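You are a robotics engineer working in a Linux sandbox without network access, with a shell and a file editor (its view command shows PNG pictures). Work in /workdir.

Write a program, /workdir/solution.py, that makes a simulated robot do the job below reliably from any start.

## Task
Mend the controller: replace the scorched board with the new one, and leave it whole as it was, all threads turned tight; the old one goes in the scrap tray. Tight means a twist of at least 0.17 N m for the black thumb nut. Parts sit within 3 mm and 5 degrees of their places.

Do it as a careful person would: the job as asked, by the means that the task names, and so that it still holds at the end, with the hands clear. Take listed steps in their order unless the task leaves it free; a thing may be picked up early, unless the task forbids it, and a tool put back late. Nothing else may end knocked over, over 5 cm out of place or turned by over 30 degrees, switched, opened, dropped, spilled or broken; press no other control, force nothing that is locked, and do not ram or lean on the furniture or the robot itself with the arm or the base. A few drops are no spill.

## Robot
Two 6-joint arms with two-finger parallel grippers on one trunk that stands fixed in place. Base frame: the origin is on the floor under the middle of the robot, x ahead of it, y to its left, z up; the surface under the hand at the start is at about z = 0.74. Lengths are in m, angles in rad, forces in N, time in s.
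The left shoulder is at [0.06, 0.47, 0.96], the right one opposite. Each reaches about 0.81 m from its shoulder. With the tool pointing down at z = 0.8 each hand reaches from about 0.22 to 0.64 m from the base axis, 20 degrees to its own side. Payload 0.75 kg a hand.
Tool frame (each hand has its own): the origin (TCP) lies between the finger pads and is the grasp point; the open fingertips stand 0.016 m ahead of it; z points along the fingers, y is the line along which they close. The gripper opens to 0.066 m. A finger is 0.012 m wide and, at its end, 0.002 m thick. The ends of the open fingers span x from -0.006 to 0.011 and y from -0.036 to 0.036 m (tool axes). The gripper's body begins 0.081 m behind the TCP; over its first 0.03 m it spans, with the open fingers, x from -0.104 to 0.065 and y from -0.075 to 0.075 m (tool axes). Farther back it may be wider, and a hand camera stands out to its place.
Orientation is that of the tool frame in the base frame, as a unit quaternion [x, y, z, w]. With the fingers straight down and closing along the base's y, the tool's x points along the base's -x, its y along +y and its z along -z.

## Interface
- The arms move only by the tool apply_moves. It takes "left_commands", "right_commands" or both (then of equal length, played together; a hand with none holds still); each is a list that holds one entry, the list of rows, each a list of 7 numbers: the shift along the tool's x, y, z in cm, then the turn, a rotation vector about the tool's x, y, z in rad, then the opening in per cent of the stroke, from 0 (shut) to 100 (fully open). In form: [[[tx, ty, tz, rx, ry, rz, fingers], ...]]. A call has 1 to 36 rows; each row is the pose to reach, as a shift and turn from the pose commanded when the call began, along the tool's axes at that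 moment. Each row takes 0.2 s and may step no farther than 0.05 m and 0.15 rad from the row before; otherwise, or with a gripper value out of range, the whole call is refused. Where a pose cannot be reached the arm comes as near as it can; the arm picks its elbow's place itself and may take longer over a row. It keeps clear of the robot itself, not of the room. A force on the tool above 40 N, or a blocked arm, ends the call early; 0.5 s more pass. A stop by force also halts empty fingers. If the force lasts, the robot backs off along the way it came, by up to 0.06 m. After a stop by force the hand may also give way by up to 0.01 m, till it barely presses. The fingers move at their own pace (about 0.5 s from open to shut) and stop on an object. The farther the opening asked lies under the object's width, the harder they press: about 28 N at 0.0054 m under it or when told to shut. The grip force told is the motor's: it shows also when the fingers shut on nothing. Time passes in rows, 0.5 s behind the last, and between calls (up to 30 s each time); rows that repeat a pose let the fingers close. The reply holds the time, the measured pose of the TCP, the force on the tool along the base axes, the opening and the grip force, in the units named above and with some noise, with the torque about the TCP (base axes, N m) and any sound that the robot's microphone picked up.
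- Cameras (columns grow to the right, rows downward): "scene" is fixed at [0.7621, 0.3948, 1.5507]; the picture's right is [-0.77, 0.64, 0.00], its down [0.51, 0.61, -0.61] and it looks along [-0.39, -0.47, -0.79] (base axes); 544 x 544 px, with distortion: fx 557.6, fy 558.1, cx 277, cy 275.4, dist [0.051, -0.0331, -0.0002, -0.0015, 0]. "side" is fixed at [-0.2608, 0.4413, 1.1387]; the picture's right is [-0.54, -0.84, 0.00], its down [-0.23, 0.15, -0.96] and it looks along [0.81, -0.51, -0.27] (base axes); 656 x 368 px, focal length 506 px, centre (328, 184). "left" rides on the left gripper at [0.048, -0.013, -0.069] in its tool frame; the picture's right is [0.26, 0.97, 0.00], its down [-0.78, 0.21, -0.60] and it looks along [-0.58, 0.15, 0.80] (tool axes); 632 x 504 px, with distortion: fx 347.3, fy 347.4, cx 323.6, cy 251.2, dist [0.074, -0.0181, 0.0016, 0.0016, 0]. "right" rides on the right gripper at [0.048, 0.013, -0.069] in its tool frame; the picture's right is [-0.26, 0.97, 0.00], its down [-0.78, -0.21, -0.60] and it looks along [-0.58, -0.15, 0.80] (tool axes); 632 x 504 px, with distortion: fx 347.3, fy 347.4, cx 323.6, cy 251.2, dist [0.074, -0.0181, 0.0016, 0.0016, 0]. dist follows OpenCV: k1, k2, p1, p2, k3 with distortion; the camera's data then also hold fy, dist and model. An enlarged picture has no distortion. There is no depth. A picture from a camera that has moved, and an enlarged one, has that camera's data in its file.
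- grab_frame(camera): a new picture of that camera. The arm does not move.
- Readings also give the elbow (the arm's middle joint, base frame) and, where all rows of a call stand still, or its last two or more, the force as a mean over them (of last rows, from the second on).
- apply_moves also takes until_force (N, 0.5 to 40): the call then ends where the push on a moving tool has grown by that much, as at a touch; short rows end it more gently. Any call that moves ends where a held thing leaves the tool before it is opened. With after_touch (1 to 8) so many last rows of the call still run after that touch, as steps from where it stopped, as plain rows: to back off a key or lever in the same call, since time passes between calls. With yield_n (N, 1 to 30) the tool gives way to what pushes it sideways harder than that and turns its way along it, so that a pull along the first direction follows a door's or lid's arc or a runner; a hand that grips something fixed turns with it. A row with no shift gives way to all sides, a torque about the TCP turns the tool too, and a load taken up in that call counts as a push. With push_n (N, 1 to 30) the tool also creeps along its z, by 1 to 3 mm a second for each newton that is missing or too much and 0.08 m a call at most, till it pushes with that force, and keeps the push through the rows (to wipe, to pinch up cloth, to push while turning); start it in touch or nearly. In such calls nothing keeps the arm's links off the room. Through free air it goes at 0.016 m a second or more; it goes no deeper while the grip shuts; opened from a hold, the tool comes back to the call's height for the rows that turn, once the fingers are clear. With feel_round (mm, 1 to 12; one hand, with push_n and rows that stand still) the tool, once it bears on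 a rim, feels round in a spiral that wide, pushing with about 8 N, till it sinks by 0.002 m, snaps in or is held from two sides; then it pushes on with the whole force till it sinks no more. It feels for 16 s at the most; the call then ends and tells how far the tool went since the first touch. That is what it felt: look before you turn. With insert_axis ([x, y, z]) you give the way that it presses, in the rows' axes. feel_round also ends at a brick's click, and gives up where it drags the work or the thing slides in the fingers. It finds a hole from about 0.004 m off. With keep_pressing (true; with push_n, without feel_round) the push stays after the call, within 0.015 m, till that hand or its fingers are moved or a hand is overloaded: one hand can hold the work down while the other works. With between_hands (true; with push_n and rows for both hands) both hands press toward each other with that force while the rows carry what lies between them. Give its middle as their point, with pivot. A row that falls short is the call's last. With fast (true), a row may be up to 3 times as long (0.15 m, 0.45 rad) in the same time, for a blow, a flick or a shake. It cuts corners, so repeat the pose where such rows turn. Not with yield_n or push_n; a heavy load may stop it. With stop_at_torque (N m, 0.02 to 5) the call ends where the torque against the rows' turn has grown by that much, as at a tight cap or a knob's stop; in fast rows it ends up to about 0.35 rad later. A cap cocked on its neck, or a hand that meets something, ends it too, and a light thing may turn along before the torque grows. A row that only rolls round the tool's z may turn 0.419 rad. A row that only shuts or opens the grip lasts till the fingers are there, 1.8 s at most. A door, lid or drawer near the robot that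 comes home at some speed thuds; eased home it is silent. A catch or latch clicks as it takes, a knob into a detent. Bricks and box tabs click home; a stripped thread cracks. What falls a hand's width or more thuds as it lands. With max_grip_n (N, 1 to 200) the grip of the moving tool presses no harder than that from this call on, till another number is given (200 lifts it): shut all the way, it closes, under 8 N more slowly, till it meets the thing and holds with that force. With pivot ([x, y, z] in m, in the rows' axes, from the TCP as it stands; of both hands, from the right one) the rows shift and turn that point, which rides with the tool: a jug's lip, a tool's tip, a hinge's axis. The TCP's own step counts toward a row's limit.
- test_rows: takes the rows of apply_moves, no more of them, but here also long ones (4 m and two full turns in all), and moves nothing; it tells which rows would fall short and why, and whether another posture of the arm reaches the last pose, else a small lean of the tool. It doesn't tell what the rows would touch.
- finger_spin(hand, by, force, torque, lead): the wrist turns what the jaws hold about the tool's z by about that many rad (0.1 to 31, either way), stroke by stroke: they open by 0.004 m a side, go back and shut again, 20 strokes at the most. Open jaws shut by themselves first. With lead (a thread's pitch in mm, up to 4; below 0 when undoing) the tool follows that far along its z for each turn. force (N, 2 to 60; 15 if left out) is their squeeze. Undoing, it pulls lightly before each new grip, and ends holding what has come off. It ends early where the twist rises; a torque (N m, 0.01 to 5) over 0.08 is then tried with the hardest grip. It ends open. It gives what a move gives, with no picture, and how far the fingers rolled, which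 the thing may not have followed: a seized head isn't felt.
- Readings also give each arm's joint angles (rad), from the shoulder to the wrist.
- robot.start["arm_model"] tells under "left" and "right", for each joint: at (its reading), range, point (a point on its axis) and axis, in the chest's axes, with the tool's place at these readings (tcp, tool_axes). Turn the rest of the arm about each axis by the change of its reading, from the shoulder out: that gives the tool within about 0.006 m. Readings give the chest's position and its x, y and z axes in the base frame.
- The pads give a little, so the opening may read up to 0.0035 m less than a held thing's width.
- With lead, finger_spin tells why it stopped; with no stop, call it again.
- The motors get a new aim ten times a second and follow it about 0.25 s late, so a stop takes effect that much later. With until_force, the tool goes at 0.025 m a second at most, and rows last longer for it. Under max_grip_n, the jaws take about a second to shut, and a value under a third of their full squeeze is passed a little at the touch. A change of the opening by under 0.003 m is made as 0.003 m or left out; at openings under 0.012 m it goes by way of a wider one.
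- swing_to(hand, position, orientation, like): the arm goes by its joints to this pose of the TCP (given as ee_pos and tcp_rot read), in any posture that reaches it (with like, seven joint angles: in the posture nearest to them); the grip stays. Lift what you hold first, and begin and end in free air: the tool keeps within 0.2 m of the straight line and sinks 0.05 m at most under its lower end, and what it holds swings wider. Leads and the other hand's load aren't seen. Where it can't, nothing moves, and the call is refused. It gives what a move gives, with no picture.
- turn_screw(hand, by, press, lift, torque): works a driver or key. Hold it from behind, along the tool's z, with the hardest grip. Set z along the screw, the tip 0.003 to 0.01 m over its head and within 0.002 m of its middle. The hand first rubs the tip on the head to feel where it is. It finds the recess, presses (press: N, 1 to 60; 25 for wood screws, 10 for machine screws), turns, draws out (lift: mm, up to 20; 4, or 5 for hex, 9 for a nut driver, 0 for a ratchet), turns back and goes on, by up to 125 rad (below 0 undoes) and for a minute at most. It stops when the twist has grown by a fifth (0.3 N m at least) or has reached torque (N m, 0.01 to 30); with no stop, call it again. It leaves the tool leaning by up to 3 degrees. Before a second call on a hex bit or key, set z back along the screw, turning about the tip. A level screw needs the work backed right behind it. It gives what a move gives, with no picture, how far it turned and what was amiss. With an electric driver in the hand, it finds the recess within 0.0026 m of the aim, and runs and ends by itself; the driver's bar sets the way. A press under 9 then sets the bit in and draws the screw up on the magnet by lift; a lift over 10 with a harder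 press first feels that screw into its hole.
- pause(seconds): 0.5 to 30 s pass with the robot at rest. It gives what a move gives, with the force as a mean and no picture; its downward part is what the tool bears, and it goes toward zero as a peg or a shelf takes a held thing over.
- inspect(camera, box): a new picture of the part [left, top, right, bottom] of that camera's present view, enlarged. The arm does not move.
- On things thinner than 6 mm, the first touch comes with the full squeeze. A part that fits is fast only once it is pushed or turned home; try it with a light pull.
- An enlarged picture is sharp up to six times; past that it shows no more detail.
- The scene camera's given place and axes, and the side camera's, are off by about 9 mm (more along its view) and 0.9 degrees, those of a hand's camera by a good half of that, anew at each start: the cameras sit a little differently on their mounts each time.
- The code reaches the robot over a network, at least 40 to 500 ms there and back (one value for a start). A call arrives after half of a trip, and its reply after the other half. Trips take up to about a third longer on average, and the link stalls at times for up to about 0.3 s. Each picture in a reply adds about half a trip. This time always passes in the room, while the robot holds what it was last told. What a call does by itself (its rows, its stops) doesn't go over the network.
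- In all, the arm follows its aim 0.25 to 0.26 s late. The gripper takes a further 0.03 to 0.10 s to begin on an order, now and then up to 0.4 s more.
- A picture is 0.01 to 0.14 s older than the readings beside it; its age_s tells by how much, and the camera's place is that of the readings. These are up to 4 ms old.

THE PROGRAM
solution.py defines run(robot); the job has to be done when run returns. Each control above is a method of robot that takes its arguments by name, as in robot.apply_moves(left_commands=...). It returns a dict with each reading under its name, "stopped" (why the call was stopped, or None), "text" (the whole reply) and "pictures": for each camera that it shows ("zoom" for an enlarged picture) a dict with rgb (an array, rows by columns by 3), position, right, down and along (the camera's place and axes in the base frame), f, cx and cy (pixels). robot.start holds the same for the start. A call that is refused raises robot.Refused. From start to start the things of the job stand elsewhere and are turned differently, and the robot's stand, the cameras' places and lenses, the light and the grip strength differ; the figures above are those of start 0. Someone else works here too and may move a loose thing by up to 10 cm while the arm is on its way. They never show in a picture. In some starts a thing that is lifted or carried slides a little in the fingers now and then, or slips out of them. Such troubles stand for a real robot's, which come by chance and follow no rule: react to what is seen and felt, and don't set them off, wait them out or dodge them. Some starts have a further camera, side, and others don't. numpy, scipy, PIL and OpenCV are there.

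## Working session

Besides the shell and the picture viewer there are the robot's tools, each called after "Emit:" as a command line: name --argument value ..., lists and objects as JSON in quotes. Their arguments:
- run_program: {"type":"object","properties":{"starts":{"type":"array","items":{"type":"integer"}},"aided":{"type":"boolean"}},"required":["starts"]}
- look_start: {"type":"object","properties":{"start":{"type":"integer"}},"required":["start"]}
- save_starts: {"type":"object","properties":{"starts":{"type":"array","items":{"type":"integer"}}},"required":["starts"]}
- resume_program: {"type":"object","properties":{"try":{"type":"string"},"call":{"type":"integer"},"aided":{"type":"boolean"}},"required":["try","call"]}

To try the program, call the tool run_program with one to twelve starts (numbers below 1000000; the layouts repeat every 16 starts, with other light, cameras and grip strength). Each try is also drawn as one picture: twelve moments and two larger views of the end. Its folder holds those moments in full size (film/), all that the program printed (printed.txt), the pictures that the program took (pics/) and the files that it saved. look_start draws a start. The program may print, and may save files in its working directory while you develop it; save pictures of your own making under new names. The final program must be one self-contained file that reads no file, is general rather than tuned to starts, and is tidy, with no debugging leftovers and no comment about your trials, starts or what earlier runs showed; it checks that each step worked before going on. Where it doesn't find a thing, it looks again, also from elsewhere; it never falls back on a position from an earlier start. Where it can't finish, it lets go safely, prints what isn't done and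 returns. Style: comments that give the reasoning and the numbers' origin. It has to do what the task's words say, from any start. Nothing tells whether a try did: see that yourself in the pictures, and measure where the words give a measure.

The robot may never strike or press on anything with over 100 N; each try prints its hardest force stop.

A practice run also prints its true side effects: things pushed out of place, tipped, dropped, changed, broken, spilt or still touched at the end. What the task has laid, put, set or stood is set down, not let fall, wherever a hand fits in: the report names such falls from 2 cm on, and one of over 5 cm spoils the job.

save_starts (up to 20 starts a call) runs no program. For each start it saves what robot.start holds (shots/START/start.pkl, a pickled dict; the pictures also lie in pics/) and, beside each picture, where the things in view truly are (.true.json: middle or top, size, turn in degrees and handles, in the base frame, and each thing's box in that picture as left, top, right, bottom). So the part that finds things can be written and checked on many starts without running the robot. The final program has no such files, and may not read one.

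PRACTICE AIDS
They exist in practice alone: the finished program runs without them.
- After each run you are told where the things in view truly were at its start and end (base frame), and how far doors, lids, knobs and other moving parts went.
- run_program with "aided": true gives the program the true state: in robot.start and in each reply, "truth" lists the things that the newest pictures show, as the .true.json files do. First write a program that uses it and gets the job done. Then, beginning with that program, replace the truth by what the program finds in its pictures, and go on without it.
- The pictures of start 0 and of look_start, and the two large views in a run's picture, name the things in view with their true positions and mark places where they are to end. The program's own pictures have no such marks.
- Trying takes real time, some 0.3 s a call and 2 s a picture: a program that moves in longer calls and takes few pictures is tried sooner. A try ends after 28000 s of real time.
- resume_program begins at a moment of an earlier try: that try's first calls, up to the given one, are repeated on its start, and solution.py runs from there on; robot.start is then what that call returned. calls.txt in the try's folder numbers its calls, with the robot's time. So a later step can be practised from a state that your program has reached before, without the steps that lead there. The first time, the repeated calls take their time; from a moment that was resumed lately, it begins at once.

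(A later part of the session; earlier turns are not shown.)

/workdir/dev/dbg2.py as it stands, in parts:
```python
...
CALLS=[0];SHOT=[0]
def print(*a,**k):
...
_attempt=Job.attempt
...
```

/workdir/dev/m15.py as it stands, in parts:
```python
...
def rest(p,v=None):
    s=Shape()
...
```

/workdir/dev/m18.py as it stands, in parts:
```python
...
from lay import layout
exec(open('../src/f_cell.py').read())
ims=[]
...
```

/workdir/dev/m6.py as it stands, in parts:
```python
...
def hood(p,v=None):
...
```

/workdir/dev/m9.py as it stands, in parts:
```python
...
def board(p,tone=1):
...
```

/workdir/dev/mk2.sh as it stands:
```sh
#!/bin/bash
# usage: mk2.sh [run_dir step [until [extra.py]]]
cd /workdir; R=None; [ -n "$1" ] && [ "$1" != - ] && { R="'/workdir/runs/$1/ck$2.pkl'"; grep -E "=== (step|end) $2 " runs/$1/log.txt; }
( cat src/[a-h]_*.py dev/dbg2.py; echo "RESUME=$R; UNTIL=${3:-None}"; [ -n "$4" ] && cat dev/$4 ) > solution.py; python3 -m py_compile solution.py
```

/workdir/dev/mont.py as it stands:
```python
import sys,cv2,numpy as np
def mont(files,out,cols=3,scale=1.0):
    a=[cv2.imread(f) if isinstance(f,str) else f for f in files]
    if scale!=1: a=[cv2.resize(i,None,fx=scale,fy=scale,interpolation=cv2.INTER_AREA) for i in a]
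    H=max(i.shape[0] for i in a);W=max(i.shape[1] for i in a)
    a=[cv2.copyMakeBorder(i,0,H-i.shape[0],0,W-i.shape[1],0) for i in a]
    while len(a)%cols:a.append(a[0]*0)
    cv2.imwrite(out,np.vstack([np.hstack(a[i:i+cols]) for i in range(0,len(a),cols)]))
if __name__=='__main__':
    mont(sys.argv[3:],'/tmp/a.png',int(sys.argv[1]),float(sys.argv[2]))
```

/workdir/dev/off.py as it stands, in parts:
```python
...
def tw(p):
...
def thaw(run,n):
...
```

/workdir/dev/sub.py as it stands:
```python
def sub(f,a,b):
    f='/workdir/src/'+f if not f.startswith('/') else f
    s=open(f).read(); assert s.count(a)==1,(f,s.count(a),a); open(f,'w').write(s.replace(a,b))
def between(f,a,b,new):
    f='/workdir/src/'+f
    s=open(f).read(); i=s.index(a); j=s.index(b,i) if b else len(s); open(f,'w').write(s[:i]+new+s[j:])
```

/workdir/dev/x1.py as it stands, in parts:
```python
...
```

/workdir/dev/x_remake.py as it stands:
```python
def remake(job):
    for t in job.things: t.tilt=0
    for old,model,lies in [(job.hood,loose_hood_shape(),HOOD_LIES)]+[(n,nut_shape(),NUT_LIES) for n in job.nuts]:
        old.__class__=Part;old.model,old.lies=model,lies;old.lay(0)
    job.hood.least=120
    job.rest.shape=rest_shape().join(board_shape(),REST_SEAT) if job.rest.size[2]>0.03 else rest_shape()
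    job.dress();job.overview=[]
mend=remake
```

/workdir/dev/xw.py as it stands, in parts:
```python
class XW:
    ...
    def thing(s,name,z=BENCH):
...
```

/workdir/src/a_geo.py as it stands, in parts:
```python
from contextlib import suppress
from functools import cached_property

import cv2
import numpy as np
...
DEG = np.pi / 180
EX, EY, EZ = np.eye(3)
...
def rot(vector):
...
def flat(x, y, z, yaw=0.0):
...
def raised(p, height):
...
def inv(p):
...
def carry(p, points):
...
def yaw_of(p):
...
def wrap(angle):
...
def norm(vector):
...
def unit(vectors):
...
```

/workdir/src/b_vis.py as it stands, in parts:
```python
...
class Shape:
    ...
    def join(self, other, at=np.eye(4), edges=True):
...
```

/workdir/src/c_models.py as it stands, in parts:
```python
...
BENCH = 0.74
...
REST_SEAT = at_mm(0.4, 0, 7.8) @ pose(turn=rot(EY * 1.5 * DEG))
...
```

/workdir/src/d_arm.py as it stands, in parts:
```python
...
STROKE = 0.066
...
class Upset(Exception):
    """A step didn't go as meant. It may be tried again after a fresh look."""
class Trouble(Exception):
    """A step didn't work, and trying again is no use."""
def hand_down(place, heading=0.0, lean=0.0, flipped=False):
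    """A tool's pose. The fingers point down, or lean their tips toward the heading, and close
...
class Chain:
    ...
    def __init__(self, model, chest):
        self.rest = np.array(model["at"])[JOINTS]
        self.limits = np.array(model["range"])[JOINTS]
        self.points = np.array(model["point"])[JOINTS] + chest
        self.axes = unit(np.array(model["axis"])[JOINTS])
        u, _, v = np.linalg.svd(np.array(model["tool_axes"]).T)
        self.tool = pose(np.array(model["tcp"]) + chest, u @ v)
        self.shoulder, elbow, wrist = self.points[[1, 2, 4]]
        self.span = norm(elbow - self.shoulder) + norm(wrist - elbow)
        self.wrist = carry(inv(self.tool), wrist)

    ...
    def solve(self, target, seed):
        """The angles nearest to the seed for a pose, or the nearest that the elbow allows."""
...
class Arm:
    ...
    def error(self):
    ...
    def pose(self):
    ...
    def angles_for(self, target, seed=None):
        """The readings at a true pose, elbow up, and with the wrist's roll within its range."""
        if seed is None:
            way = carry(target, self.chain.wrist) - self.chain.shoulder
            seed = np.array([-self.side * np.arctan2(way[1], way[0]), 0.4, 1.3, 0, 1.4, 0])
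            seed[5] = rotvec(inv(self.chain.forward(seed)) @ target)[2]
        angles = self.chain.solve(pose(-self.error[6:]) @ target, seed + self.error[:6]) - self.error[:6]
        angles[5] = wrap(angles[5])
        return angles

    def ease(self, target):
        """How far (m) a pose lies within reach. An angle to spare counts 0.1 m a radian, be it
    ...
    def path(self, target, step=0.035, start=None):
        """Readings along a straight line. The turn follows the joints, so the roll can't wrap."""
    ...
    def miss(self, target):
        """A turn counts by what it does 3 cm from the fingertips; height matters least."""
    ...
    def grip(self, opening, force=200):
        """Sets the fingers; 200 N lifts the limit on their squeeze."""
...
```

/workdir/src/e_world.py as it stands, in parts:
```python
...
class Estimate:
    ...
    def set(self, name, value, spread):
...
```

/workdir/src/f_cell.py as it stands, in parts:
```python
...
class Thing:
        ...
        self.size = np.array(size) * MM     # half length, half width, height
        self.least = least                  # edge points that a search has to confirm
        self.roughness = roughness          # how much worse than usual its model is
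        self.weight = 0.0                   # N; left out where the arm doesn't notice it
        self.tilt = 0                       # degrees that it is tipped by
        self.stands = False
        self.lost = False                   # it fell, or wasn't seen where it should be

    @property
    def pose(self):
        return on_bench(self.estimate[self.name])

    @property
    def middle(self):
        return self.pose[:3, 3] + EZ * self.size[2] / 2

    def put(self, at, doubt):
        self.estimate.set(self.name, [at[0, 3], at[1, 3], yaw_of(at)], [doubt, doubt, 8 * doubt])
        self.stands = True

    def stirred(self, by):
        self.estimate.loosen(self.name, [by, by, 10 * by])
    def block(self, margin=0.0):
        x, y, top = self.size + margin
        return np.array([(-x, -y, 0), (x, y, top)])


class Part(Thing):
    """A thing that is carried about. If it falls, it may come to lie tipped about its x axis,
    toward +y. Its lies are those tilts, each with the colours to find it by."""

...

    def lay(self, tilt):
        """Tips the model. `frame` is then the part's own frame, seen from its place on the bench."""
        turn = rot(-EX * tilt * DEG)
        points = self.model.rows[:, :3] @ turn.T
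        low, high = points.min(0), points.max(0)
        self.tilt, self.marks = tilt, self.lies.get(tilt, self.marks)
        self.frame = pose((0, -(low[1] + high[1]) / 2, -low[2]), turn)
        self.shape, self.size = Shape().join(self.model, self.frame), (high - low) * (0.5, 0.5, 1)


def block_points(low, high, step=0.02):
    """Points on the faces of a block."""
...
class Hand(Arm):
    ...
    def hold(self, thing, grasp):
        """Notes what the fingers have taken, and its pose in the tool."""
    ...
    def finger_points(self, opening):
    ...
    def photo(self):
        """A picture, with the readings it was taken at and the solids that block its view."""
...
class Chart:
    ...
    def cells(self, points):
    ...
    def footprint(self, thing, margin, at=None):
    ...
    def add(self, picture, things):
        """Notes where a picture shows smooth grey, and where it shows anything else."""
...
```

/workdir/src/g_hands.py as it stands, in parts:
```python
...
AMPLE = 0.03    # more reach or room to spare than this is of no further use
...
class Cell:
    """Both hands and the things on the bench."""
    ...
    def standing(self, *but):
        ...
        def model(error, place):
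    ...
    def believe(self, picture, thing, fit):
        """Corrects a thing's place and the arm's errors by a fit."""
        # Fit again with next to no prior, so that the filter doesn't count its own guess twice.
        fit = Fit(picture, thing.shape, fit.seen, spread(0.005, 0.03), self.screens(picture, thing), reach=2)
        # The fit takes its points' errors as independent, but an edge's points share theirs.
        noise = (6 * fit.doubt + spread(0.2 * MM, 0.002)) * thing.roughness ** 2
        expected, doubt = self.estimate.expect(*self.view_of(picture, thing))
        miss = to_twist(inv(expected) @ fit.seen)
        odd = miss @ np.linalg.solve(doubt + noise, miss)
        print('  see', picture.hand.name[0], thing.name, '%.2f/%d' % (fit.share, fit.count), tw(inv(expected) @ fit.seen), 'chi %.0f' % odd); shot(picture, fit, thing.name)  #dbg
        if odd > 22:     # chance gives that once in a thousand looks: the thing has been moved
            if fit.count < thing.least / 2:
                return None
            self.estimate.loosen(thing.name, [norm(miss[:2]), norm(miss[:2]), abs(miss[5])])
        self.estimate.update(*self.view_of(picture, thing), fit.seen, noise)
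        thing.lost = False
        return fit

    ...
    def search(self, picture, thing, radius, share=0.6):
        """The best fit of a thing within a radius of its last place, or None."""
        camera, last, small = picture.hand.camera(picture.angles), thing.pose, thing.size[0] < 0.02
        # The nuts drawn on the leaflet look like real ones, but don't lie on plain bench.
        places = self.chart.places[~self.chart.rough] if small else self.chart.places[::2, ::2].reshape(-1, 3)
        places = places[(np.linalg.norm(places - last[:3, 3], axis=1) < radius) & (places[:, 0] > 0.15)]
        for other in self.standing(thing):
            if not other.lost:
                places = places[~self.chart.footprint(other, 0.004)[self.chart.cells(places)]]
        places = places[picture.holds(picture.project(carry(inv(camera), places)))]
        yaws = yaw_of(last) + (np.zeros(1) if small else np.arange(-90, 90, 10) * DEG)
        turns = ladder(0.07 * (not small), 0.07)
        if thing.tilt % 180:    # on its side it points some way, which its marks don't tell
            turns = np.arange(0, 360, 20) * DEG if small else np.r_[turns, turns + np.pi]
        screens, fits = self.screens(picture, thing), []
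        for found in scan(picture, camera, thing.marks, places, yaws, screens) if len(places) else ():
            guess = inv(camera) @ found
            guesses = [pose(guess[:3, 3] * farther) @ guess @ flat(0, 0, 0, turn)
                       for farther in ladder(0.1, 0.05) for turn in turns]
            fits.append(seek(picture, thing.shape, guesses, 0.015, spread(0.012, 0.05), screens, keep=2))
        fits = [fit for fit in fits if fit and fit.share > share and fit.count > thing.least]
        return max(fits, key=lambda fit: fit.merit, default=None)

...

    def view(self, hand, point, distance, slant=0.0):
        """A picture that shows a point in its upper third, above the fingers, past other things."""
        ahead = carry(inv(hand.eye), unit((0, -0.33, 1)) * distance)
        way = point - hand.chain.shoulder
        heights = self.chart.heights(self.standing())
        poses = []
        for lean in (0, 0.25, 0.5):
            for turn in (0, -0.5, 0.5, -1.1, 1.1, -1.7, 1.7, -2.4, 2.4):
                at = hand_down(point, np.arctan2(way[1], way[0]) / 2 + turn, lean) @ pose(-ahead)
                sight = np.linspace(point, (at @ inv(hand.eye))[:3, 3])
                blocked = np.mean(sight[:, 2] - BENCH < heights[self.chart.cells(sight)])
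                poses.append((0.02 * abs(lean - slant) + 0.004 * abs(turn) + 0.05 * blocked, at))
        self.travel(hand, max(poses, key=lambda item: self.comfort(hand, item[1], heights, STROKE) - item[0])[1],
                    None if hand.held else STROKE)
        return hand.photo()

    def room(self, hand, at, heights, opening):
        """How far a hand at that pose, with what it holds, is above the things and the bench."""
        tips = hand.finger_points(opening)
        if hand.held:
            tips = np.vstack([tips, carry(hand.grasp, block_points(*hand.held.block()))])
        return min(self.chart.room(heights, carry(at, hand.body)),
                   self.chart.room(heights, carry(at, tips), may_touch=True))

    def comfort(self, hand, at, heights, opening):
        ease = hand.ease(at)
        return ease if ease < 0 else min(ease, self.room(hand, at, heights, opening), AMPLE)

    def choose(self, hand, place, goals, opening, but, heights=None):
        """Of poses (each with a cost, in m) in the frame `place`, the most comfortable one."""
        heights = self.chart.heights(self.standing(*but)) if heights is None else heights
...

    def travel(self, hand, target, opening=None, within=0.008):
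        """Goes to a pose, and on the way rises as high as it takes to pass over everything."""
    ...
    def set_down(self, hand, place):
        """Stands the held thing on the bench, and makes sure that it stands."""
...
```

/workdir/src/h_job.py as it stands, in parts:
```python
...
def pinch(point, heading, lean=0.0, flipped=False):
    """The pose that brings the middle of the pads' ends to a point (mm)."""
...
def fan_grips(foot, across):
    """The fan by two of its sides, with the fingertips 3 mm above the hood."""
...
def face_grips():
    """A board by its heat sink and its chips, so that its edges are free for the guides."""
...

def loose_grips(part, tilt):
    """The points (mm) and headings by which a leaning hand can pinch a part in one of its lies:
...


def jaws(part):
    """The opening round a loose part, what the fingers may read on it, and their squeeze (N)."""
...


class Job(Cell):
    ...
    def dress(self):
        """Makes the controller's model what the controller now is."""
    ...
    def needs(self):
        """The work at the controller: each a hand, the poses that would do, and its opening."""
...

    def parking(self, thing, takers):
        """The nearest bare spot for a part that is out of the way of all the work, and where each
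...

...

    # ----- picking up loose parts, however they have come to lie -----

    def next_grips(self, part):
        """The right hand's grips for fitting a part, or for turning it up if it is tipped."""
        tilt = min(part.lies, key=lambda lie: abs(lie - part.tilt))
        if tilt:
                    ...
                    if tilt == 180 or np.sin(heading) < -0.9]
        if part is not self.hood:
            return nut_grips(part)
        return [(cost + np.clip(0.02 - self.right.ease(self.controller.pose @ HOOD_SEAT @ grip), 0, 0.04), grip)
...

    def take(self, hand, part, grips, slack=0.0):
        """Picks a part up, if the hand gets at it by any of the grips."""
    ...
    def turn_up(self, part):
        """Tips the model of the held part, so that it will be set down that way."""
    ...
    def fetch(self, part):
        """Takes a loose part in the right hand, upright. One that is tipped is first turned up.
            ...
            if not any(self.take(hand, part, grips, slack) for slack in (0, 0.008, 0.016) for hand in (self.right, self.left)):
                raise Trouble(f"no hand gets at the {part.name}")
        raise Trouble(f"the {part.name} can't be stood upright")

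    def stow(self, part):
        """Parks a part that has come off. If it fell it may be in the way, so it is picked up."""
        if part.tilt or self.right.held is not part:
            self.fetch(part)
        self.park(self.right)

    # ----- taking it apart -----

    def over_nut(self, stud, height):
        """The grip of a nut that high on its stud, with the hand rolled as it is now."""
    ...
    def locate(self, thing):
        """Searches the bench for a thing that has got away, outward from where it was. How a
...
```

```bash
cd /workdir && python3 - <<'E'
exec(open('/workdir/dev/sub.py').read())
sub('g_hands.py','''            if fit.count < thing.least / 2:
                return None
            self.estimate.loosen''','''            # If the fit doesn't even stand level on the bench, it is a false one.
            if fit.count < thing.least / 2 or miss[2:5] @ np.linalg.solve((doubt + noise)[2:5, 2:5], miss[2:5]) > 35:
                return None
            self.estimate.loosen''')
sub('g_hands.py','''        # The nuts drawn on the leaflet look like real ones, but don't lie on plain bench.
        places = self.chart.places[~self.chart.rough] if small else self.chart.places[::2, ::2].reshape(-1, 3)
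''','''        # The parts drawn on the leaflet look like real ones, but don't lie on plain bench.
        grid = np.s_[::2 - small, ::2 - small]
        places = self.chart.places[grid][~self.chart.rough[grid]]
''')
sub('d_arm.py','''        """The readings at a true pose, elbow up, and with the wrist's roll within its range."""
        if seed is None:
            way = carry(target, self.chain.wrist) - self.chain.shoulder
''','''        """The readings at a true pose, elbow up, and with the wrist's roll within its range.
        A pose that is out of reach is drawn toward the shoulder."""
        target = pose(-self.error[6:]) @ target
        way = carry(target, self.chain.wrist) - self.chain.shoulder
        target = pose(unit(way) * min(self.chain.span - 0.002 - norm(way), 0)) @ target
        if seed is None:
''')
sub('d_arm.py','self.chain.solve(pose(-self.error[6:]) @ target, seed + self.error[:6])','self.chain.solve(target, seed + self.error[:6])')
sub('d_arm.py','''        self.points = np.array(model["point"])''','''        self.limits[3] = np.clip(self.limits[3], -2, 2)     # the forearm is never to turn over
        self.points = np.array(model["point"])''')
between('g_hands.py','    def view(self','    def room(','''    def view(self, hand, point, distance, slant=0.0):
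        """A picture that shows a point in its upper third, above the fingers, and past other
        things. A point that is too far out is seen from nearer the shoulder."""
        ahead = carry(inv(hand.eye), unit((0, -0.33, 1)) * distance)
        way = (point - hand.chain.shoulder) * (1, 1, 0)
        heights = self.chart.heights(self.standing())
        poses = []
        for short, lean, turn in product((0, 0.06, 0.12), (0, 0.25, 0.5), np.arange(-4, 5) * 0.55):
            at = hand_down(point - short * unit(way), np.arctan2(way[1], way[0]) / 2 + turn, lean) @ pose(-ahead)
            sight = np.linspace(point, (at @ inv(hand.eye))[:3, 3])
            blocked = np.mean(sight[:, 2] - BENCH < heights[self.chart.cells(sight)])
            poses.append((0.25 * short + 0.02 * abs(lean - slant) + 0.004 * abs(turn) + 0.05 * blocked, at))
        self.travel(hand, self.choose(hand, np.eye(4), poses, STROKE, (), heights)[1], None if hand.held else STROKE)
        return hand.photo()

''')
sub('a_geo.py','from functools import cached_property\n','from functools import cached_property\nfrom itertools import product\n')
E
python3 - <<'E'
import sys;sys.path.insert(0,'/workdir/dev')
from off import *
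job=thaw('041_start80',4);h=job.right;h.chain.limits[3]=(-2,2)
rng=np.random.default_rng(0);bad=0
start=h.angles
for k in range(300):
    t=hand_down((rng.uniform(0.2,0.9),rng.uniform(-0.6,0.4),rng.uniform(0.76,1.05)),rng.uniform(-3,3),rng.choice([0,0.3,0.6]),rng.random()<0.5)
    p=h.path(t,start=start);d=np.abs(np.diff(np.vstack([start,p]),axis=0)).max()
    if d>0.45 or np.abs(p[:,3]).max()>2: bad+=1;print(tw(t),'%.3f'%h.ease(t),'%.2f'%d,p[-1])
print(bad)
E
```

```text
[669.4 47.2 938.5 | 56.0 153.8 -8.5] -0.204 0.45 [ 0.777  1.081  0.358 -0.272  1.65   1.441]
[896.6 348.9 893.4 | -116.5 119.4 17.6] -0.530 0.46 [ 0.738  1.183  0.355  0.245  1.378 -0.827]
[886.8 357.2 803.1 | 177.9 -27.4 0.0] -0.565 0.48 [ 0.785  1.255  0.357  0.026  1.51  -2.052]
[727.4 313.8 898.1 | -140.6 73.1 43.5] -0.407 0.46 [ 0.757  1.191  0.356  0.62   1.491 -1.443]
[646.2 75.8 921.9 | 59.7 169.8 0.0] -0.211 0.47 [0.75  1.093 0.358 0.028 1.672 1.425]
[782.9 52.3 832.1 | -43.2 -157.5 -6.5] -0.313 0.49 [0.566 1.224 0.357 0.297 1.676 1.115]
[746.0 268.4 851.6 | -3.9 162.8 0.6] -0.364 0.46 [ 0.865  1.207  0.357 -0.194  1.356  0.837]
[676.7 339.8 942.4 | 112.3 103.8 -34.7] -0.518 0.46 [ 0.974  1.159  0.359 -0.307  2.114  2.519]
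[655.9 185.7 845.1 | 42.8 -174.8 -0.0] -0.284 0.47 [0.833 1.197 0.356 0.027 1.57  0.352]
[753.1 365.1 770.4 | 106.4 145.2 0.0] -0.480 0.49 [0.878 1.281 0.359 0.028 1.482 2.141]
[845.4 87.1 955.0 | -98.4 133.1 14.9] -0.330 0.49 [ 0.578  1.093  0.355  0.218  1.443 -0.696]
[527.2 372.5 925.8 | 157.1 -45.4 48.6] -0.379 0.47 [ 1.18   1.159  0.356 -0.57   1.696 -1.458]
[563.4 358.2 794.5 | 53.1 137.2 -16.4] -0.391 0.48 [ 1.136  1.292  0.359 -0.544  1.656  1.869]
13
```

```bash
cd /workdir && dev/mk2.sh 039_start80 4 5 x1.py
```

```text
=== step 4 lift off the hood call 164 t 314.8 cpu 27
```

Emit:
resume_program --try "039_start80" --call 178

```text
start 80: the program ran to its end; ended at 365 s after 13 calls; force stops 0; side effects: dr hood is still touched; picture: runs/042_start80/film.png
truly, at the start (base frame, m): controller base middle [0.443, -0.081, 0.78], turned -23.0 degrees; fan hood middle [0.443, -0.081, 0.791], turned -23.0 degrees; board middle [0.493, -0.226, 0.773], turned -54.0 degrees; black thumb nut middle [0.385, -0.056, 0.821], turned -23.0 degrees; black thumb nut middle [0.501, -0.106, 0.821], turned -23.0 degrees; scrap top [0.445, 0.23, 0.744], turned -90.0 degrees; scrap tray middle [0.445, 0.23, 0.754], turned -90.0 degrees; card rest middle [0.49, -0.223, 0.751], turned -54.0 degrees; controller leaflet middle [0.716, -0.065, 0.873], turned -78.0 degrees
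truly, at the end (base frame, m): controller base middle [0.343, -0.055, 0.78], turned -90.0 degrees; fan hood middle [0.36, -0.28, 0.794], turned -59.0 degrees; board middle [0.343, -0.024, 0.781], turned -90.0 degrees; board middle [0.343, -0.056, 0.781], turned -90.0 degrees; board middle [0.493, -0.226, 0.773], turned -53.0 degrees; black thumb nut middle [0.333, -0.234, 0.747], turned 102.0 degrees; black thumb nut middle [0.318, -0.322, 0.747], turned 115.0 degrees; scorched board middle [0.343, -0.088, 0.781], turned -90.0 degrees; scrap top [0.445, 0.23, 0.744], turned -90.0 degrees; card rest middle [0.491, -0.222, 0.751], turned -53.0 degrees; scrap tray middle [0.445, 0.23, 0.754], turned -90.0 degrees; label middle [0.443, 0.6, 0.815], turned -90.0 degrees; label feeder middle [0.476, 0.6, 0.777], turned -90.0 degrees; controller leaflet middle [0.716, -0.065, 0.873], turned -78.0 degrees
FAILED at step 4
```

```bash
cd /workdir && dev/lastlog 200 | grep -v "stage\|wind" | head -70
```

```text
runs/042_start80/
=== step 4 lift off the hood call 178 t 0 cpu 0
  lies hood {0: None, 90: None, 180: '0.83/233'}
  see r hood 0.83/232 [-0.0 -0.1 -1.2 | -0.0 0.6 -0.0] chi 1
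  lies hood {0: '0.52/231', 90: None, 180: '0.80/351'}
  see r hood 0.79/350 [-0.0 -0.0 1.1 | -0.7 -0.5 -0.0] chi 4
  located hood 180 [360.3 -285.1 740.0 | 0.0 0.0 -58.4]
  see r hood 0.96/201 [0.4 -0.2 2.1 | 0.3 -0.0 -0.3] chi 3
  see r hood 0.92/118 [-0.8 -0.5 -0.3 | -1.0 0.3 -0.1] chi 2
  see r hood 0.93/107 [-0.7 -0.8 0.1 | -1.0 0.2 -0.0] chi 2
  take right hood 180 0.0 [360.0 -284.9 740.0 | 0.0 0.0 -58.6] [-75.0 8.2 68.5 | 107.3 -107.3 33.8]
  clasp r 0.002 25.7
  grasp hood 0.98/68 [0.2 -0.0 -2.4 | -1.0 1.7 -0.4] w 0.002
e "solution.py", line 2288, in attempt
    _attempt(job,step,*a,**k);job.step_no=n+1
    ~~~~~~~~^^^^^^^^^^^^^^^^^
  File "solution.py", line 2215, in attempt
    return step()
  File "solution.py", line 1897, in lift_hood
    self.stow(self.hood)
    ~~~~~~~~~^^^^^^^^^^^
  File "solution.py", line 1786, in stow
    self.fetch(part)
    ~~~~~~~~~~^^^^^^
  File "solution.py", line 1768, in fetch
    self.park(hand, (self.right, self.next_grips(part)))
    ~~~~~~~~~^^^^^^^^^^^^^^^^^^^^^^^^^^^^^^^^^^^^^^^^^^^
  File "solution.py", line 1722, in park
    self.set_down(hand, self.parking(hand.held, [(hand, [(0, inv(hand.grasp))]), *takers]))
                        ~~~~~~~~~~~~^^^^^^^^^^^^^^^^^^^^^^^^^^^^^^^^^^^^^^^^^^^^^^^^^^^^^^
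  File "solution.py", line 1719, in parking
    raise Trouble(f"there is no bare spot for the {thing.name}")
<run_path>.Trouble: there is no bare spot for the hood
```

```bash
cd /workdir && cat > /tmp/t5.py <<'E'
import sys;sys.path.insert(0,'/workdir/dev')
from off import *
job=thaw('042_start80',4);h=job.right;hood=job.hood
hood.lay(180);hood.put(flat(0.36,-0.285,BENCH,-58.6*DEG),0.001);hood.lost=False
g=pinch((-75,0,62),-np.pi/2,35,True);h.hold(hood,inv(g));job.turn_up(hood)
print(hood.size,tw(inv(h.grasp)),inv(h.grasp)[:3,:3])
heights=job.chart.heights(job.standing(hood));ng=job.next_grips(hood)
for x,y in ((0.25,-0.25),(0.3,-0.35),(0.35,-0.42),(0.42,-0.36)):
    for yaw in range(-180,180,30):
        s=flat(x,y,BENCH,yaw*DEG)
        print(x,y,yaw,heights[job.chart.footprint(hood,0.012,s)].max(),' | '.join('%.3f %.3f %.3f'%(h.ease(s@q),h.ease(raised(s,0.1)@q),job.room(h,s@q,heights,STROKE)) for q in (inv(h.grasp),ng[0][1])))
E
python3 /tmp/t5.py 2>&1 | cut -c1-200
```

```text
[0.076 0.042 0.078] [-75.0 -27.2 52.3 | -102.8 102.8 39.5] [[ 0.    -1.     0.   ]
 [-0.743 -0.     0.669]
 [-0.669 -0.    -0.743]]
0.25 -0.25 -180 0.120000005 0.035 0.043 -0.088 | 0.041 0.050 -0.275
0.25 -0.25 -150 0.14400001 0.052 0.065 -0.112 | 0.063 0.078 -0.227
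0.25 -0.25 -120 0.120000005 0.060 0.081 -0.088 | 0.074 0.091 -0.118
0.25 -0.25 -90 0.048 0.053 0.079 -0.141 | 0.063 0.071 -0.031
0.25 -0.25 -60 0.120000005 0.022 0.047 -0.205 | 0.056 0.059 -0.045
0.25 -0.25 -30 0.14400001 -0.089 -0.004 -0.190 | 0.055 0.058 -0.049
0.25 -0.25 0 0.120000005 -0.008 0.027 -0.157 | 0.061 0.067 -0.049
0.25 -0.25 30 0.14400001 0.020 0.053 -0.112 | 0.071 0.085 -0.133
0.25 -0.25 60 0.120000005 0.025 0.044 -0.088 | 0.071 0.087 -0.227
0.25 -0.25 90 0.048 0.014 0.021 -0.024 | 0.047 0.058 -0.227
0.25 -0.25 120 0.120000005 -0.006 -0.005 -0.088 | 0.028 0.030 -0.249
0.25 -0.25 150 0.14400001 0.012 0.016 -0.112 | 0.024 0.014 -0.297
0.3 -0.35 -180 0.024 0.044 0.057 -0.014 | 0.056 0.064 -0.179
0.3 -0.35 -150 0.048 0.054 0.074 -0.016 | 0.080 0.092 -0.155
0.3 -0.35 -120 0.032 0.050 0.084 -0.014 | 0.070 0.078 -0.193
0.3 -0.35 -90 0.014 0.026 0.053 -0.045 | 0.062 0.065 -0.163
0.3 -0.35 -60 0.032 -0.008 0.019 -0.109 | 0.060 0.061 -0.123
0.3 -0.35 -30 0.048 0.004 0.018 -0.118 | 0.064 0.068 -0.040
0.3 -0.35 0 0.024 0.008 0.040 -0.073 | 0.072 0.082 -0.045
0.3 -0.35 30 0.048 0.021 0.045 -0.093 | 0.075 0.086 -0.049
0.3 -0.35 60 0.032 0.014 0.024 -0.107 | 0.052 0.059 -0.163
0.3 -0.35 90 0.014 -0.002 0.000 -0.046 | 0.026 0.034 -0.185
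0.3 -0.35 120 0.032 0.006 0.009 -0.014 | -0.077 0.009 -0.171
0.3 -0.35 150 0.048 0.027 0.035 -0.016 | 0.031 0.038 -0.201
0.35 -0.42 -180 0.08800001 0.056 0.071 -0.064 | 0.071 0.088 -0.227
0.35 -0.42 -150 0.15200001 0.060 0.086 -0.120 | 0.070 0.084 -0.281
0.35 -0.42 -120 0.17600001 0.047 0.070 -0.144 | 0.060 0.066 -0.302
0.35 -0.42 -90 0.15200001 0.010 0.034 -0.128 | 0.055 0.057 -0.310
0.35 -0.42 -60 0.17600001 -0.093 -0.000 -0.144 | 0.056 0.059 -0.267
0.35 -0.42 -30 0.16000001 0.003 0.034 -0.128 | 0.063 0.071 -0.147
0.35 -0.42 0 0.08800001 0.025 0.059 -0.173 | 0.074 0.091 0.039
0.35 -0.42 30 0.15200001 0.023 0.037 -0.221 | 0.063 0.078 -0.031
0.35 -0.42 60 0.17600001 0.009 0.014 -0.221 | 0.041 0.051 -0.059
0.35 -0.42 90 0.15200001 -0.005 -0.004 -0.190 | 0.024 0.013 -0.108
0.35 -0.42 120 0.17600001 0.020 0.025 -0.144 | 0.029 0.030 -0.180
0.35 -0.42 150 0.16000001 0.041 0.051 -0.128 | 0.047 0.059 -0.227
0.42 -0.36 -180 0.014 0.037 0.054 -0.014 | 0.071 0.092 -0.191
0.42 -0.36 -150 0.058 0.053 0.074 -0.015 | 0.057 0.078 -0.177
0.42 -0.36 -120 0.064 0.060 0.074 -0.032 | 0.043 0.054 -0.217
0.42 -0.36 -90 0.058 0.035 0.034 -0.008 | 0.033 0.038 -0.195
0.42 -0.36 -60 0.064 -0.068 -0.020 -0.032 | 0.032 0.036 -0.147
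0.42 -0.36 -30 0.040000003 0.025 0.049 -0.014 | 0.041 0.051 -0.010
0.42 -0.36 0 0.014 0.044 0.078 -0.053 | 0.055 0.075 -0.075
0.42 -0.36 30 0.058 0.040 0.055 -0.125 | 0.071 0.095 -0.084
0.42 -0.36 60 0.064 0.023 0.030 -0.134 | 0.044 0.062 -0.093
0.42 -0.36 90 0.058 -0.003 -0.002 -0.070 | 0.021 0.018 -0.036
0.42 -0.36 120 0.064 0.018 0.021 -0.032 | 0.019 0.011 -0.049
0.42 -0.36 150 0.040000003 0.025 0.033 -0.014 | 0.040 0.056 -0.171
```

```bash
cd /workdir && cat > /tmp/t6.py <<'E'
import sys;sys.path.insert(0,'/workdir/dev')
from off import *
exec(open('/workdir/dev/x_remake.py').read())
import time
for run in sorted(glob.glob('/workdir/runs/039_*')):
    job=thaw(os.path.basename(run),4);remake(job);h=job.right
    for a in (job.left,job.right): a.chain.limits[3]=(-2,2)
    job.hood_on=False;job.dress();out=[]
    for part in (job.hood,job.nuts[0]):
        if part is not job.hood:
            h.hold(None,None);job.hood.lay(0);job.hood.put(job.parking(job.hood,[(h,fan_grips(0,False))]),0.001)
        part.lay(180);g=job.next_grips(part)[0][1];h.hold(part,inv(g));job.turn_up(part);ng=job.next_grips(part)
        for slack in (0,0.008):
            heights=job.chart.heights(job.standing(part),slack);n=[0,0,0]
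            for x in np.arange(0.22,0.6,0.03):
                for y in np.arange(-0.5,0.12,0.03):
                    for yaw in range(-180,180,30):
                        s=flat(x,y,BENCH,yaw*DEG)
                        if heights[job.chart.footprint(part,0.012,s)].any(): continue
                        if job.room(h,s@inv(h.grasp),heights,0.04)<0.005 or h.ease(s@inv(h.grasp))<0.005: continue
                        n[0]+=1
                        held=h.held;h.held=None
                        for k,a in ((1,job.right),(2,job.left)): n[k]+=job.choose(a,s,ng,STROKE,(),heights)[0]>0.005
                        h.held=held
            out.append(n)
    print(run[-8:],[[int(v) for v in n] for n in out],flush=True)
E
timeout 570 python3 /tmp/t6.py 2>&1 | cut -c1-200
```

```text
start100 [[39, 6, 0], [56, 17, 0], [24, 0, 0], [60, 0, 1]]
start103 [[6, 0, 0], [12, 2, 0], [2, 0, 0], [18, 0, 1]]
_start76 [[15, 1, 0], [27, 4, 0], [69, 1, 0], [120, 4, 0]]
_start77 [[68, 10, 0], [112, 23, 2], [168, 16, 0], [269, 21, 0]]
_start78 [[4, 0, 0], [31, 5, 1], [98, 1, 0], [193, 4, 0]]
_start79 [[17, 1, 0], [42, 7, 0], [69, 0, 0], [116, 3, 0]]
_start80 [[1, 0, 0], [20, 1, 3], [166, 7, 0], [267, 17, 0]]
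_start82 [[41, 3, 0], [94, 17, 0], [56, 0, 0], [136, 1, 1]]
_start84 [[39, 6, 0], [63, 16, 0], [6, 0, 0], [28, 0, 1]]
_start87 [[1, 0, 0], [10, 2, 0], [5, 0, 1], [24, 0, 4]]
_start89 [[128, 38, 0], [166, 60, 0], [128, 0, 0], [227, 10, 0]]
_start90 [[23, 3, 1], [58, 17, 1], [41, 0, 0], [84, 0, 4]]
```

```bash
cd /workdir && python3 - <<'E'
exec(open('/workdir/dev/sub.py').read())
between('g_hands.py','''        ease = hand.ease(at)
        return ease if''','''    def choose(''','''        room = self.room(hand, at, heights, opening)
        return room if room < 0 else min(hand.ease(at), room, AMPLE)

''')
sub('f_cell.py','''    def lay(self, tilt):''','''    @property
    def lie(self):
        """The lie that it settles into from its present tilt."""
        return min(self.lies, key=lambda lie: abs(lie - self.tilt))

    def lay(self, tilt):''')
between('h_job.py','def loose_grips(','def jaws(','''def pinch_points(part):
    """The points (mm) and headings by which a leaning hand can take a part as it lies: the nut
    by its head, the hood by its fan, or by an end wall where it lies on the fan."""
    if part.size[0] < 0.02:
        y, z = {0: (0, 10.5), 52: (1, 13), 90: (4, 12.3), 180: (0, 8.5)}[part.lie]
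        return [((0, y * abs(np.sin(heading)), z), heading)
                for heading in np.arange(-180, 180, 90 if part.lie % 180 else 30) * DEG]
    return {0: [((0, 0, 71), heading) for heading in np.arange(4) * np.pi / 2],
            90: [((0, 34, 38), -np.pi / 2)],
            180: [((x, 0, 62), heading) for x in (-75, 75) for heading in (-np.pi / 2, np.pi / 2)]}[part.lie]


def any_grips(part):
    """Upright fingers would brush the top of a hood that lies on its side."""
    return [(0.0002 * lean, pinch(point, heading, lean, flipped)) for point, heading in pinch_points(part)
            for lean in (0, 18, LEAN) for flipped in (False, True) if lean or part.lie != 90 or part.size[0] < 0.02]


''')
between('h_job.py','    def parking(self','    # ----- picking up','''    def workspace(self):
        """Points that the hands will take up while they change the board."""
        middle, spare = self.controller.pose, self.rest.pose @ REST_SEAT
        work = [(hand, middle @ self.choose(hand, middle, goals, opening, [self.controller])[1])
                for hand, goals, opening in self.needs()[2:]]
        work.append((self.right, spare @ self.choose(self.right, spare, face_grips(), 0.03, [self.rest])[1]))
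        return np.vstack([carry(at, np.vstack([hand.body, hand.finger_points(0.03)])) for hand, at in work])

    def parking(self, part, takers, busy):
        """The bare spot nearest to the controller that holds none of the busy points, and where
        each of the takers (a hand and its grips) gets at a part. The margins shrink until there
        is one; if there is none even then, it gives None."""
        middle, small = self.controller.pose, part is not self.hood
        spots = [flat(x, y, BENCH, yaw * DEG) for x in np.arange(0.22, 0.6, 0.015) for y in np.arange(-0.5, 0.12, 0.015)
                 for yaw in range(-180, 180, 30)]
        spots.sort(key=lambda at: norm(at[:3, 3] - middle[:3, 3])
                   + 0.03 * abs(wrap(yaw_of(at) - (0 if small else yaw_of(middle)))))
        for margin, slack in ((0.04, 0), (0.025, 0), (0.012, 0), (0.01, 0.008)):
            heights = self.chart.heights(self.standing(part), slack)
            for spot in spots:
                if heights[self.chart.cells(spot[None, :3, 3])] or heights[self.chart.footprint(part, margin, spot)].any():
                    continue
                low, high = part.block(margin / 2)
                inside = carry(inv(spot), busy)
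                if not np.all((inside > low) & (inside < high), axis=1).any() and all(
                        self.choose(hand, raised(spot, rise), grips, STROKE, (), heights)[0] > margin / 2
                        for rise in (0, 0.1) for hand, grips in takers):
                    return spot
        return None

    def park(self, hand, wishes=(), busy=np.zeros((0, 3))):
        """Sets a part down, if it can where the right hand gets at it by the first of the wished
        sets of grips, else by the next."""
        holder = hand, [(0, inv(hand.grasp))]
        for takers in [[holder, (self.right, grips)] for grips in wishes] + [[holder]]:
            spot = self.parking(hand.held, takers, busy)
            print('  parking', len(takers), spot is not None and tw(spot), 'cpu %.0f' % time.process_time())  #dbg
            if spot is not None:
                return self.set_down(hand, spot)
        raise Trouble(f"there is no bare spot for the {hand.held.name}")

''')
between('h_job.py','''        tilt = min(part.lies''','''        if part is not self.hood:
            return nut_grips''','''        if part.lie:
            return [(0, pinch(point, heading, LEAN, True)) for point, heading in pinch_points(part)
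                    if part.lie == 180 or np.sin(heading) < -0.9]
''')
sub('h_job.py','self.park(hand, (self.right, self.next_grips(part)))','self.park(hand, (self.next_grips(part), any_grips(part)))')
between('h_job.py','''                continue
            grips = [(0.0002''','''                raise Trouble(f"no hand gets''','''            elif not any(self.take(hand, part, any_grips(part), slack)
                         for slack in (0, 0.008, 0.016) for hand in (self.right, self.left)):
''')
sub('h_job.py','''            self.fetch(part)
        self.park(self.right)
''','''            self.fetch(part)
        busy = self.workspace()
        if self.slot is None and part is not self.hood:
            kept = self.parking(self.hood, [(self.right, fan_grips(0, False))], busy)
            if kept is not None:
                busy = np.vstack([busy, carry(raised(kept, 0.005), block_points(*self.hood.block(0.03)))])
        self.park(self.right, busy=busy)
''')
sub('h_job.py','''        """Parks a part that has come off. If it fell it may be in the way, so it is picked up."""''','''        """Parks a part that has come off out of the way of the work, and the nuts so that they
        leave room for the hood. If it has fallen, it is picked up for that."""''')
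E
dev/mk2.sh 039_start80 4 5 x1.py
```

```text
=== step 4 lift off the hood call 164 t 314.8 cpu 27
```

Emit:
resume_program --try "039_start80" --call 178

```text
start 80: the program ran to its end; ended at 426 s after 43 calls; force stops 0; side effects: none; picture: runs/043_start80/film.png
truly, at the start (base frame, m): controller base middle [0.443, -0.081, 0.78], turned -23.0 degrees; fan hood middle [0.443, -0.081, 0.791], turned -23.0 degrees; board middle [0.493, -0.226, 0.773], turned -54.0 degrees; black thumb nut middle [0.385, -0.056, 0.821], turned -23.0 degrees; black thumb nut middle [0.501, -0.106, 0.821], turned -23.0 degrees; scrap top [0.445, 0.23, 0.744], turned -90.0 degrees; scrap tray middle [0.445, 0.23, 0.754], turned -90.0 degrees; card rest middle [0.49, -0.223, 0.751], turned -54.0 degrees; controller leaflet middle [0.716, -0.065, 0.873], turned -78.0 degrees
truly, at the end (base frame, m): controller base middle [0.343, -0.055, 0.78], turned -90.0 degrees; fan hood middle [0.462, -0.061, 0.777], turned 90.0 degrees; board middle [0.343, -0.024, 0.781], turned -90.0 degrees; board middle [0.343, -0.056, 0.781], turned -90.0 degrees; board middle [0.493, -0.226, 0.773], turned -54.0 degrees; black thumb nut middle [0.343, -0.226, 0.747], turned 107.0 degrees; black thumb nut middle [0.343, -0.3, 0.747], turned 125.0 degrees; scorched board middle [0.343, -0.088, 0.781], turned -90.0 degrees; scrap top [0.445, 0.23, 0.744], turned -90.0 degrees; card rest middle [0.49, -0.223, 0.751], turned -54.0 degrees; controller leaflet middle [0.716, -0.065, 0.873], turned -78.0 degrees; scrap tray middle [0.445, 0.23, 0.754], turned -90.0 degrees; label middle [0.443, 0.6, 0.815], turned -90.0 degrees; label feeder middle [0.476, 0.6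, 0.777], turned -90.0 degrees
```

```bash
cd /workdir && dev/lastlog 200 | grep -v "stage\|wind" | head -70
```

```text
runs/043_start80/
=== step 4 lift off the hood call 178 t 0 cpu 1
  HEARD 179 ['heard: thud']
  lies hood {0: '0.87/322', 90: None, 180: None}
  see r hood 0.87/322 [-0.0 -0.0 1.3 | -0.2 0.3 -0.0] chi 1
  lies hood {0: '0.89/226', 90: None, 180: None}
  see r hood 0.89/226 [0.0 -0.0 -1.4 | -0.3 0.4 0.0] chi 1
  located hood 0 [472.8 -346.8 740.0 | 0.0 0.0 0.5]
  see r hood 0.91/213 [1.0 -0.6 0.4 | -0.2 -0.1 0.1] chi 1
  see r hood 0.90/204 [-0.0 0.3 -0.0 | -0.1 0.1 0.1] chi 1
  see r hood 0.86/206 [-0.1 0.0 -0.1 | 0.0 0.0 -0.0] chi 0
  take right hood 0 0.0 [473.1 -346.4 740.0 | 0.0 0.0 0.4] [0.0 3.0 79.0 | 127.3 -127.3 -0.0]
  clasp r 0.0396 25.6
  grasp hood 0.81/194 [0.4 -0.1 0.6 | -0.1 0.2 0.0] w 0.0396
  parking 1 [460.0 -65.0 740.0 | 0.0 0.0 90.0] cpu 12
  STOP 193 stopped in row 6 (right hand): the held thing left the tool; the commanded pose is now the measured one
Trying again, since the right hand was stopped in row 6 (right hand): the held thing left the tool; the commanded pose is now the measured one.
DROP hood [473.5 -346.2 816.3 | -0.2 -0.0 0.4]
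  lies hood {0: '0.85/248', 90: '0.63/160', 180: '0.55/157'}
  see r hood 0.85/247 [0.0 -0.0 -0.2 | -0.0 -0.0 -0.0] chi 0
  lies hood {0: '0.91/252', 90: '0.59/126', 180: '0.51/150'}
  see r hood 0.91/251 [0.0 -0.0 0.2 | -0.3 0.3 0.0] chi 0
  located hood 0 [472.7 -350.4 740.0 | 0.0 0.0 -7.2]
  see r hood 0.91/216 [1.4 -0.3 0.3 | 0.0 -0.1 0.0] chi 1
  see r hood 0.91/224 [-0.8 0.2 -0.2 | -0.1 0.2 0.1] chi 2
  see r hood 0.86/203 [0.2 0.2 0.1 | 0.0 0.0 0.0] chi 0
  take right hood 0 0.0 [473.0 -350.3 740.0 | 0.0 0.0 -7.2] [0.0 3.0 79.0 | 127.3 -127.3 -0.0]
  clasp r 0.0396 25.8
  grasp hood 0.79/189 [0.3 -0.1 -1.1 | -0.1 -0.1 -0.1] w 0.0396
  parking 1 [460.0 -65.0 740.0 | 0.0 0.0 90.0] cpu 22
  grasp hood 0.73/174 [0.3 -0.1 -1.0 | -0.2 -0.2 -0.2] w 0.0396
  touch 0.002 [-1.0 -0.3 -4.1 | -0.2 0.4 0.2] [-4.8 -4.5 -2.2]
  touch 0.006 [-1.3 -0.5 -6.6 | -0.3 0.5 0.1] [1.1 1.9 1.1]
  see r hood 0.81/193 [1.1 -0.9 0.6 | -0.1 -0.3 0.1] chi 1
=== end 5 call 221 t 426.1
```

```bash
cd /workdir && python3 - <<'E'
exec(open('/workdir/dev/sub.py').read())
sub('f_cell.py','''        return np.array([(-x, -y, 0), (x, y, top)])
''','''        return np.array([(-x, -y, 0), (x, y, top)])

    def covers(self, points, margin, at):
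        (low, high), inside = self.block(margin), carry(inv(at), points)
        return np.all((inside > low) & (inside < high), axis=1).any()
''')
sub('h_job.py','''                low, high = part.block(margin / 2)
                inside = carry(inv(spot), busy)
                if not np.all((inside > low) & (inside < high), axis=1).any() and all(
''','''                if not part.covers(busy, margin / 2, spot) and all(
''')
between('h_job.py','    def stow(self','''        if self.slot is None and part is not''','''    def stow(self, part):
        """Parks a part that has come off out of the way of the work, and the nuts so that they
        leave room for the hood. One that has fallen may stay, unless it is in the way."""
        busy = self.workspace()
        if part.stands and not part.covers(busy, 0.01, part.pose):
            return
        if part.tilt or self.right.held is not part:
            self.fetch(part)
''')
E
cat > dev/x_drop.py <<'E'
_set_down=Cell.set_down;DROPPED=set()
def set_down(job,hand,place):
    part=hand.held
    if isinstance(part,Part) and part.name not in DROPPED:
        DROPPED.add(part.name);rng=np.random.default_rng(int(abs(hand.pose[0,3])*1e7))
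        heights=job.chart.heights(job.standing())
        for k in range(200):
            lean=rng.uniform(45,85)*DEG*rng.choice([-1,1]) if part is job.hood else rng.uniform(20,80)*DEG*rng.choice([-1,1])
            t=raised(place,rng.uniform(0.07,0.13))@pose(turn=rot(EX*lean))@inv(hand.grasp)
            if job.comfort(hand,t,heights,STROKE)>0.012: break
        else: t=raised(place,0.1)@inv(hand.grasp)
        job.travel(hand,t);hand.grip(STROKE);hand.grip(0);print('FORCED',part.name,'%.0f'%(lean/DEG),k)
        raise Upset('forced drop')
    _set_down(job,hand,place)
Cell.set_down=set_down
def extra(job):
    for part in (job.hood,*job.nuts):
        def step(): job.fetch(part);job.park(job.right)
        print('=== extra',part.name,CALLS[0],job.robot.t,'cpu %.0f'%time.process_time());_attempt(job,step)
    for part in (job.hood,*job.nuts):
        part.lost=True;job.locate(part)
    print('=== extra done',[p.tilt for p in (job.hood,*job.nuts)],CALLS[0],job.robot.t,'cpu %.0f'%time.process_time())
E
dev/mk2.sh - 0 5 x_drop.py
```

```text
(no output)
```

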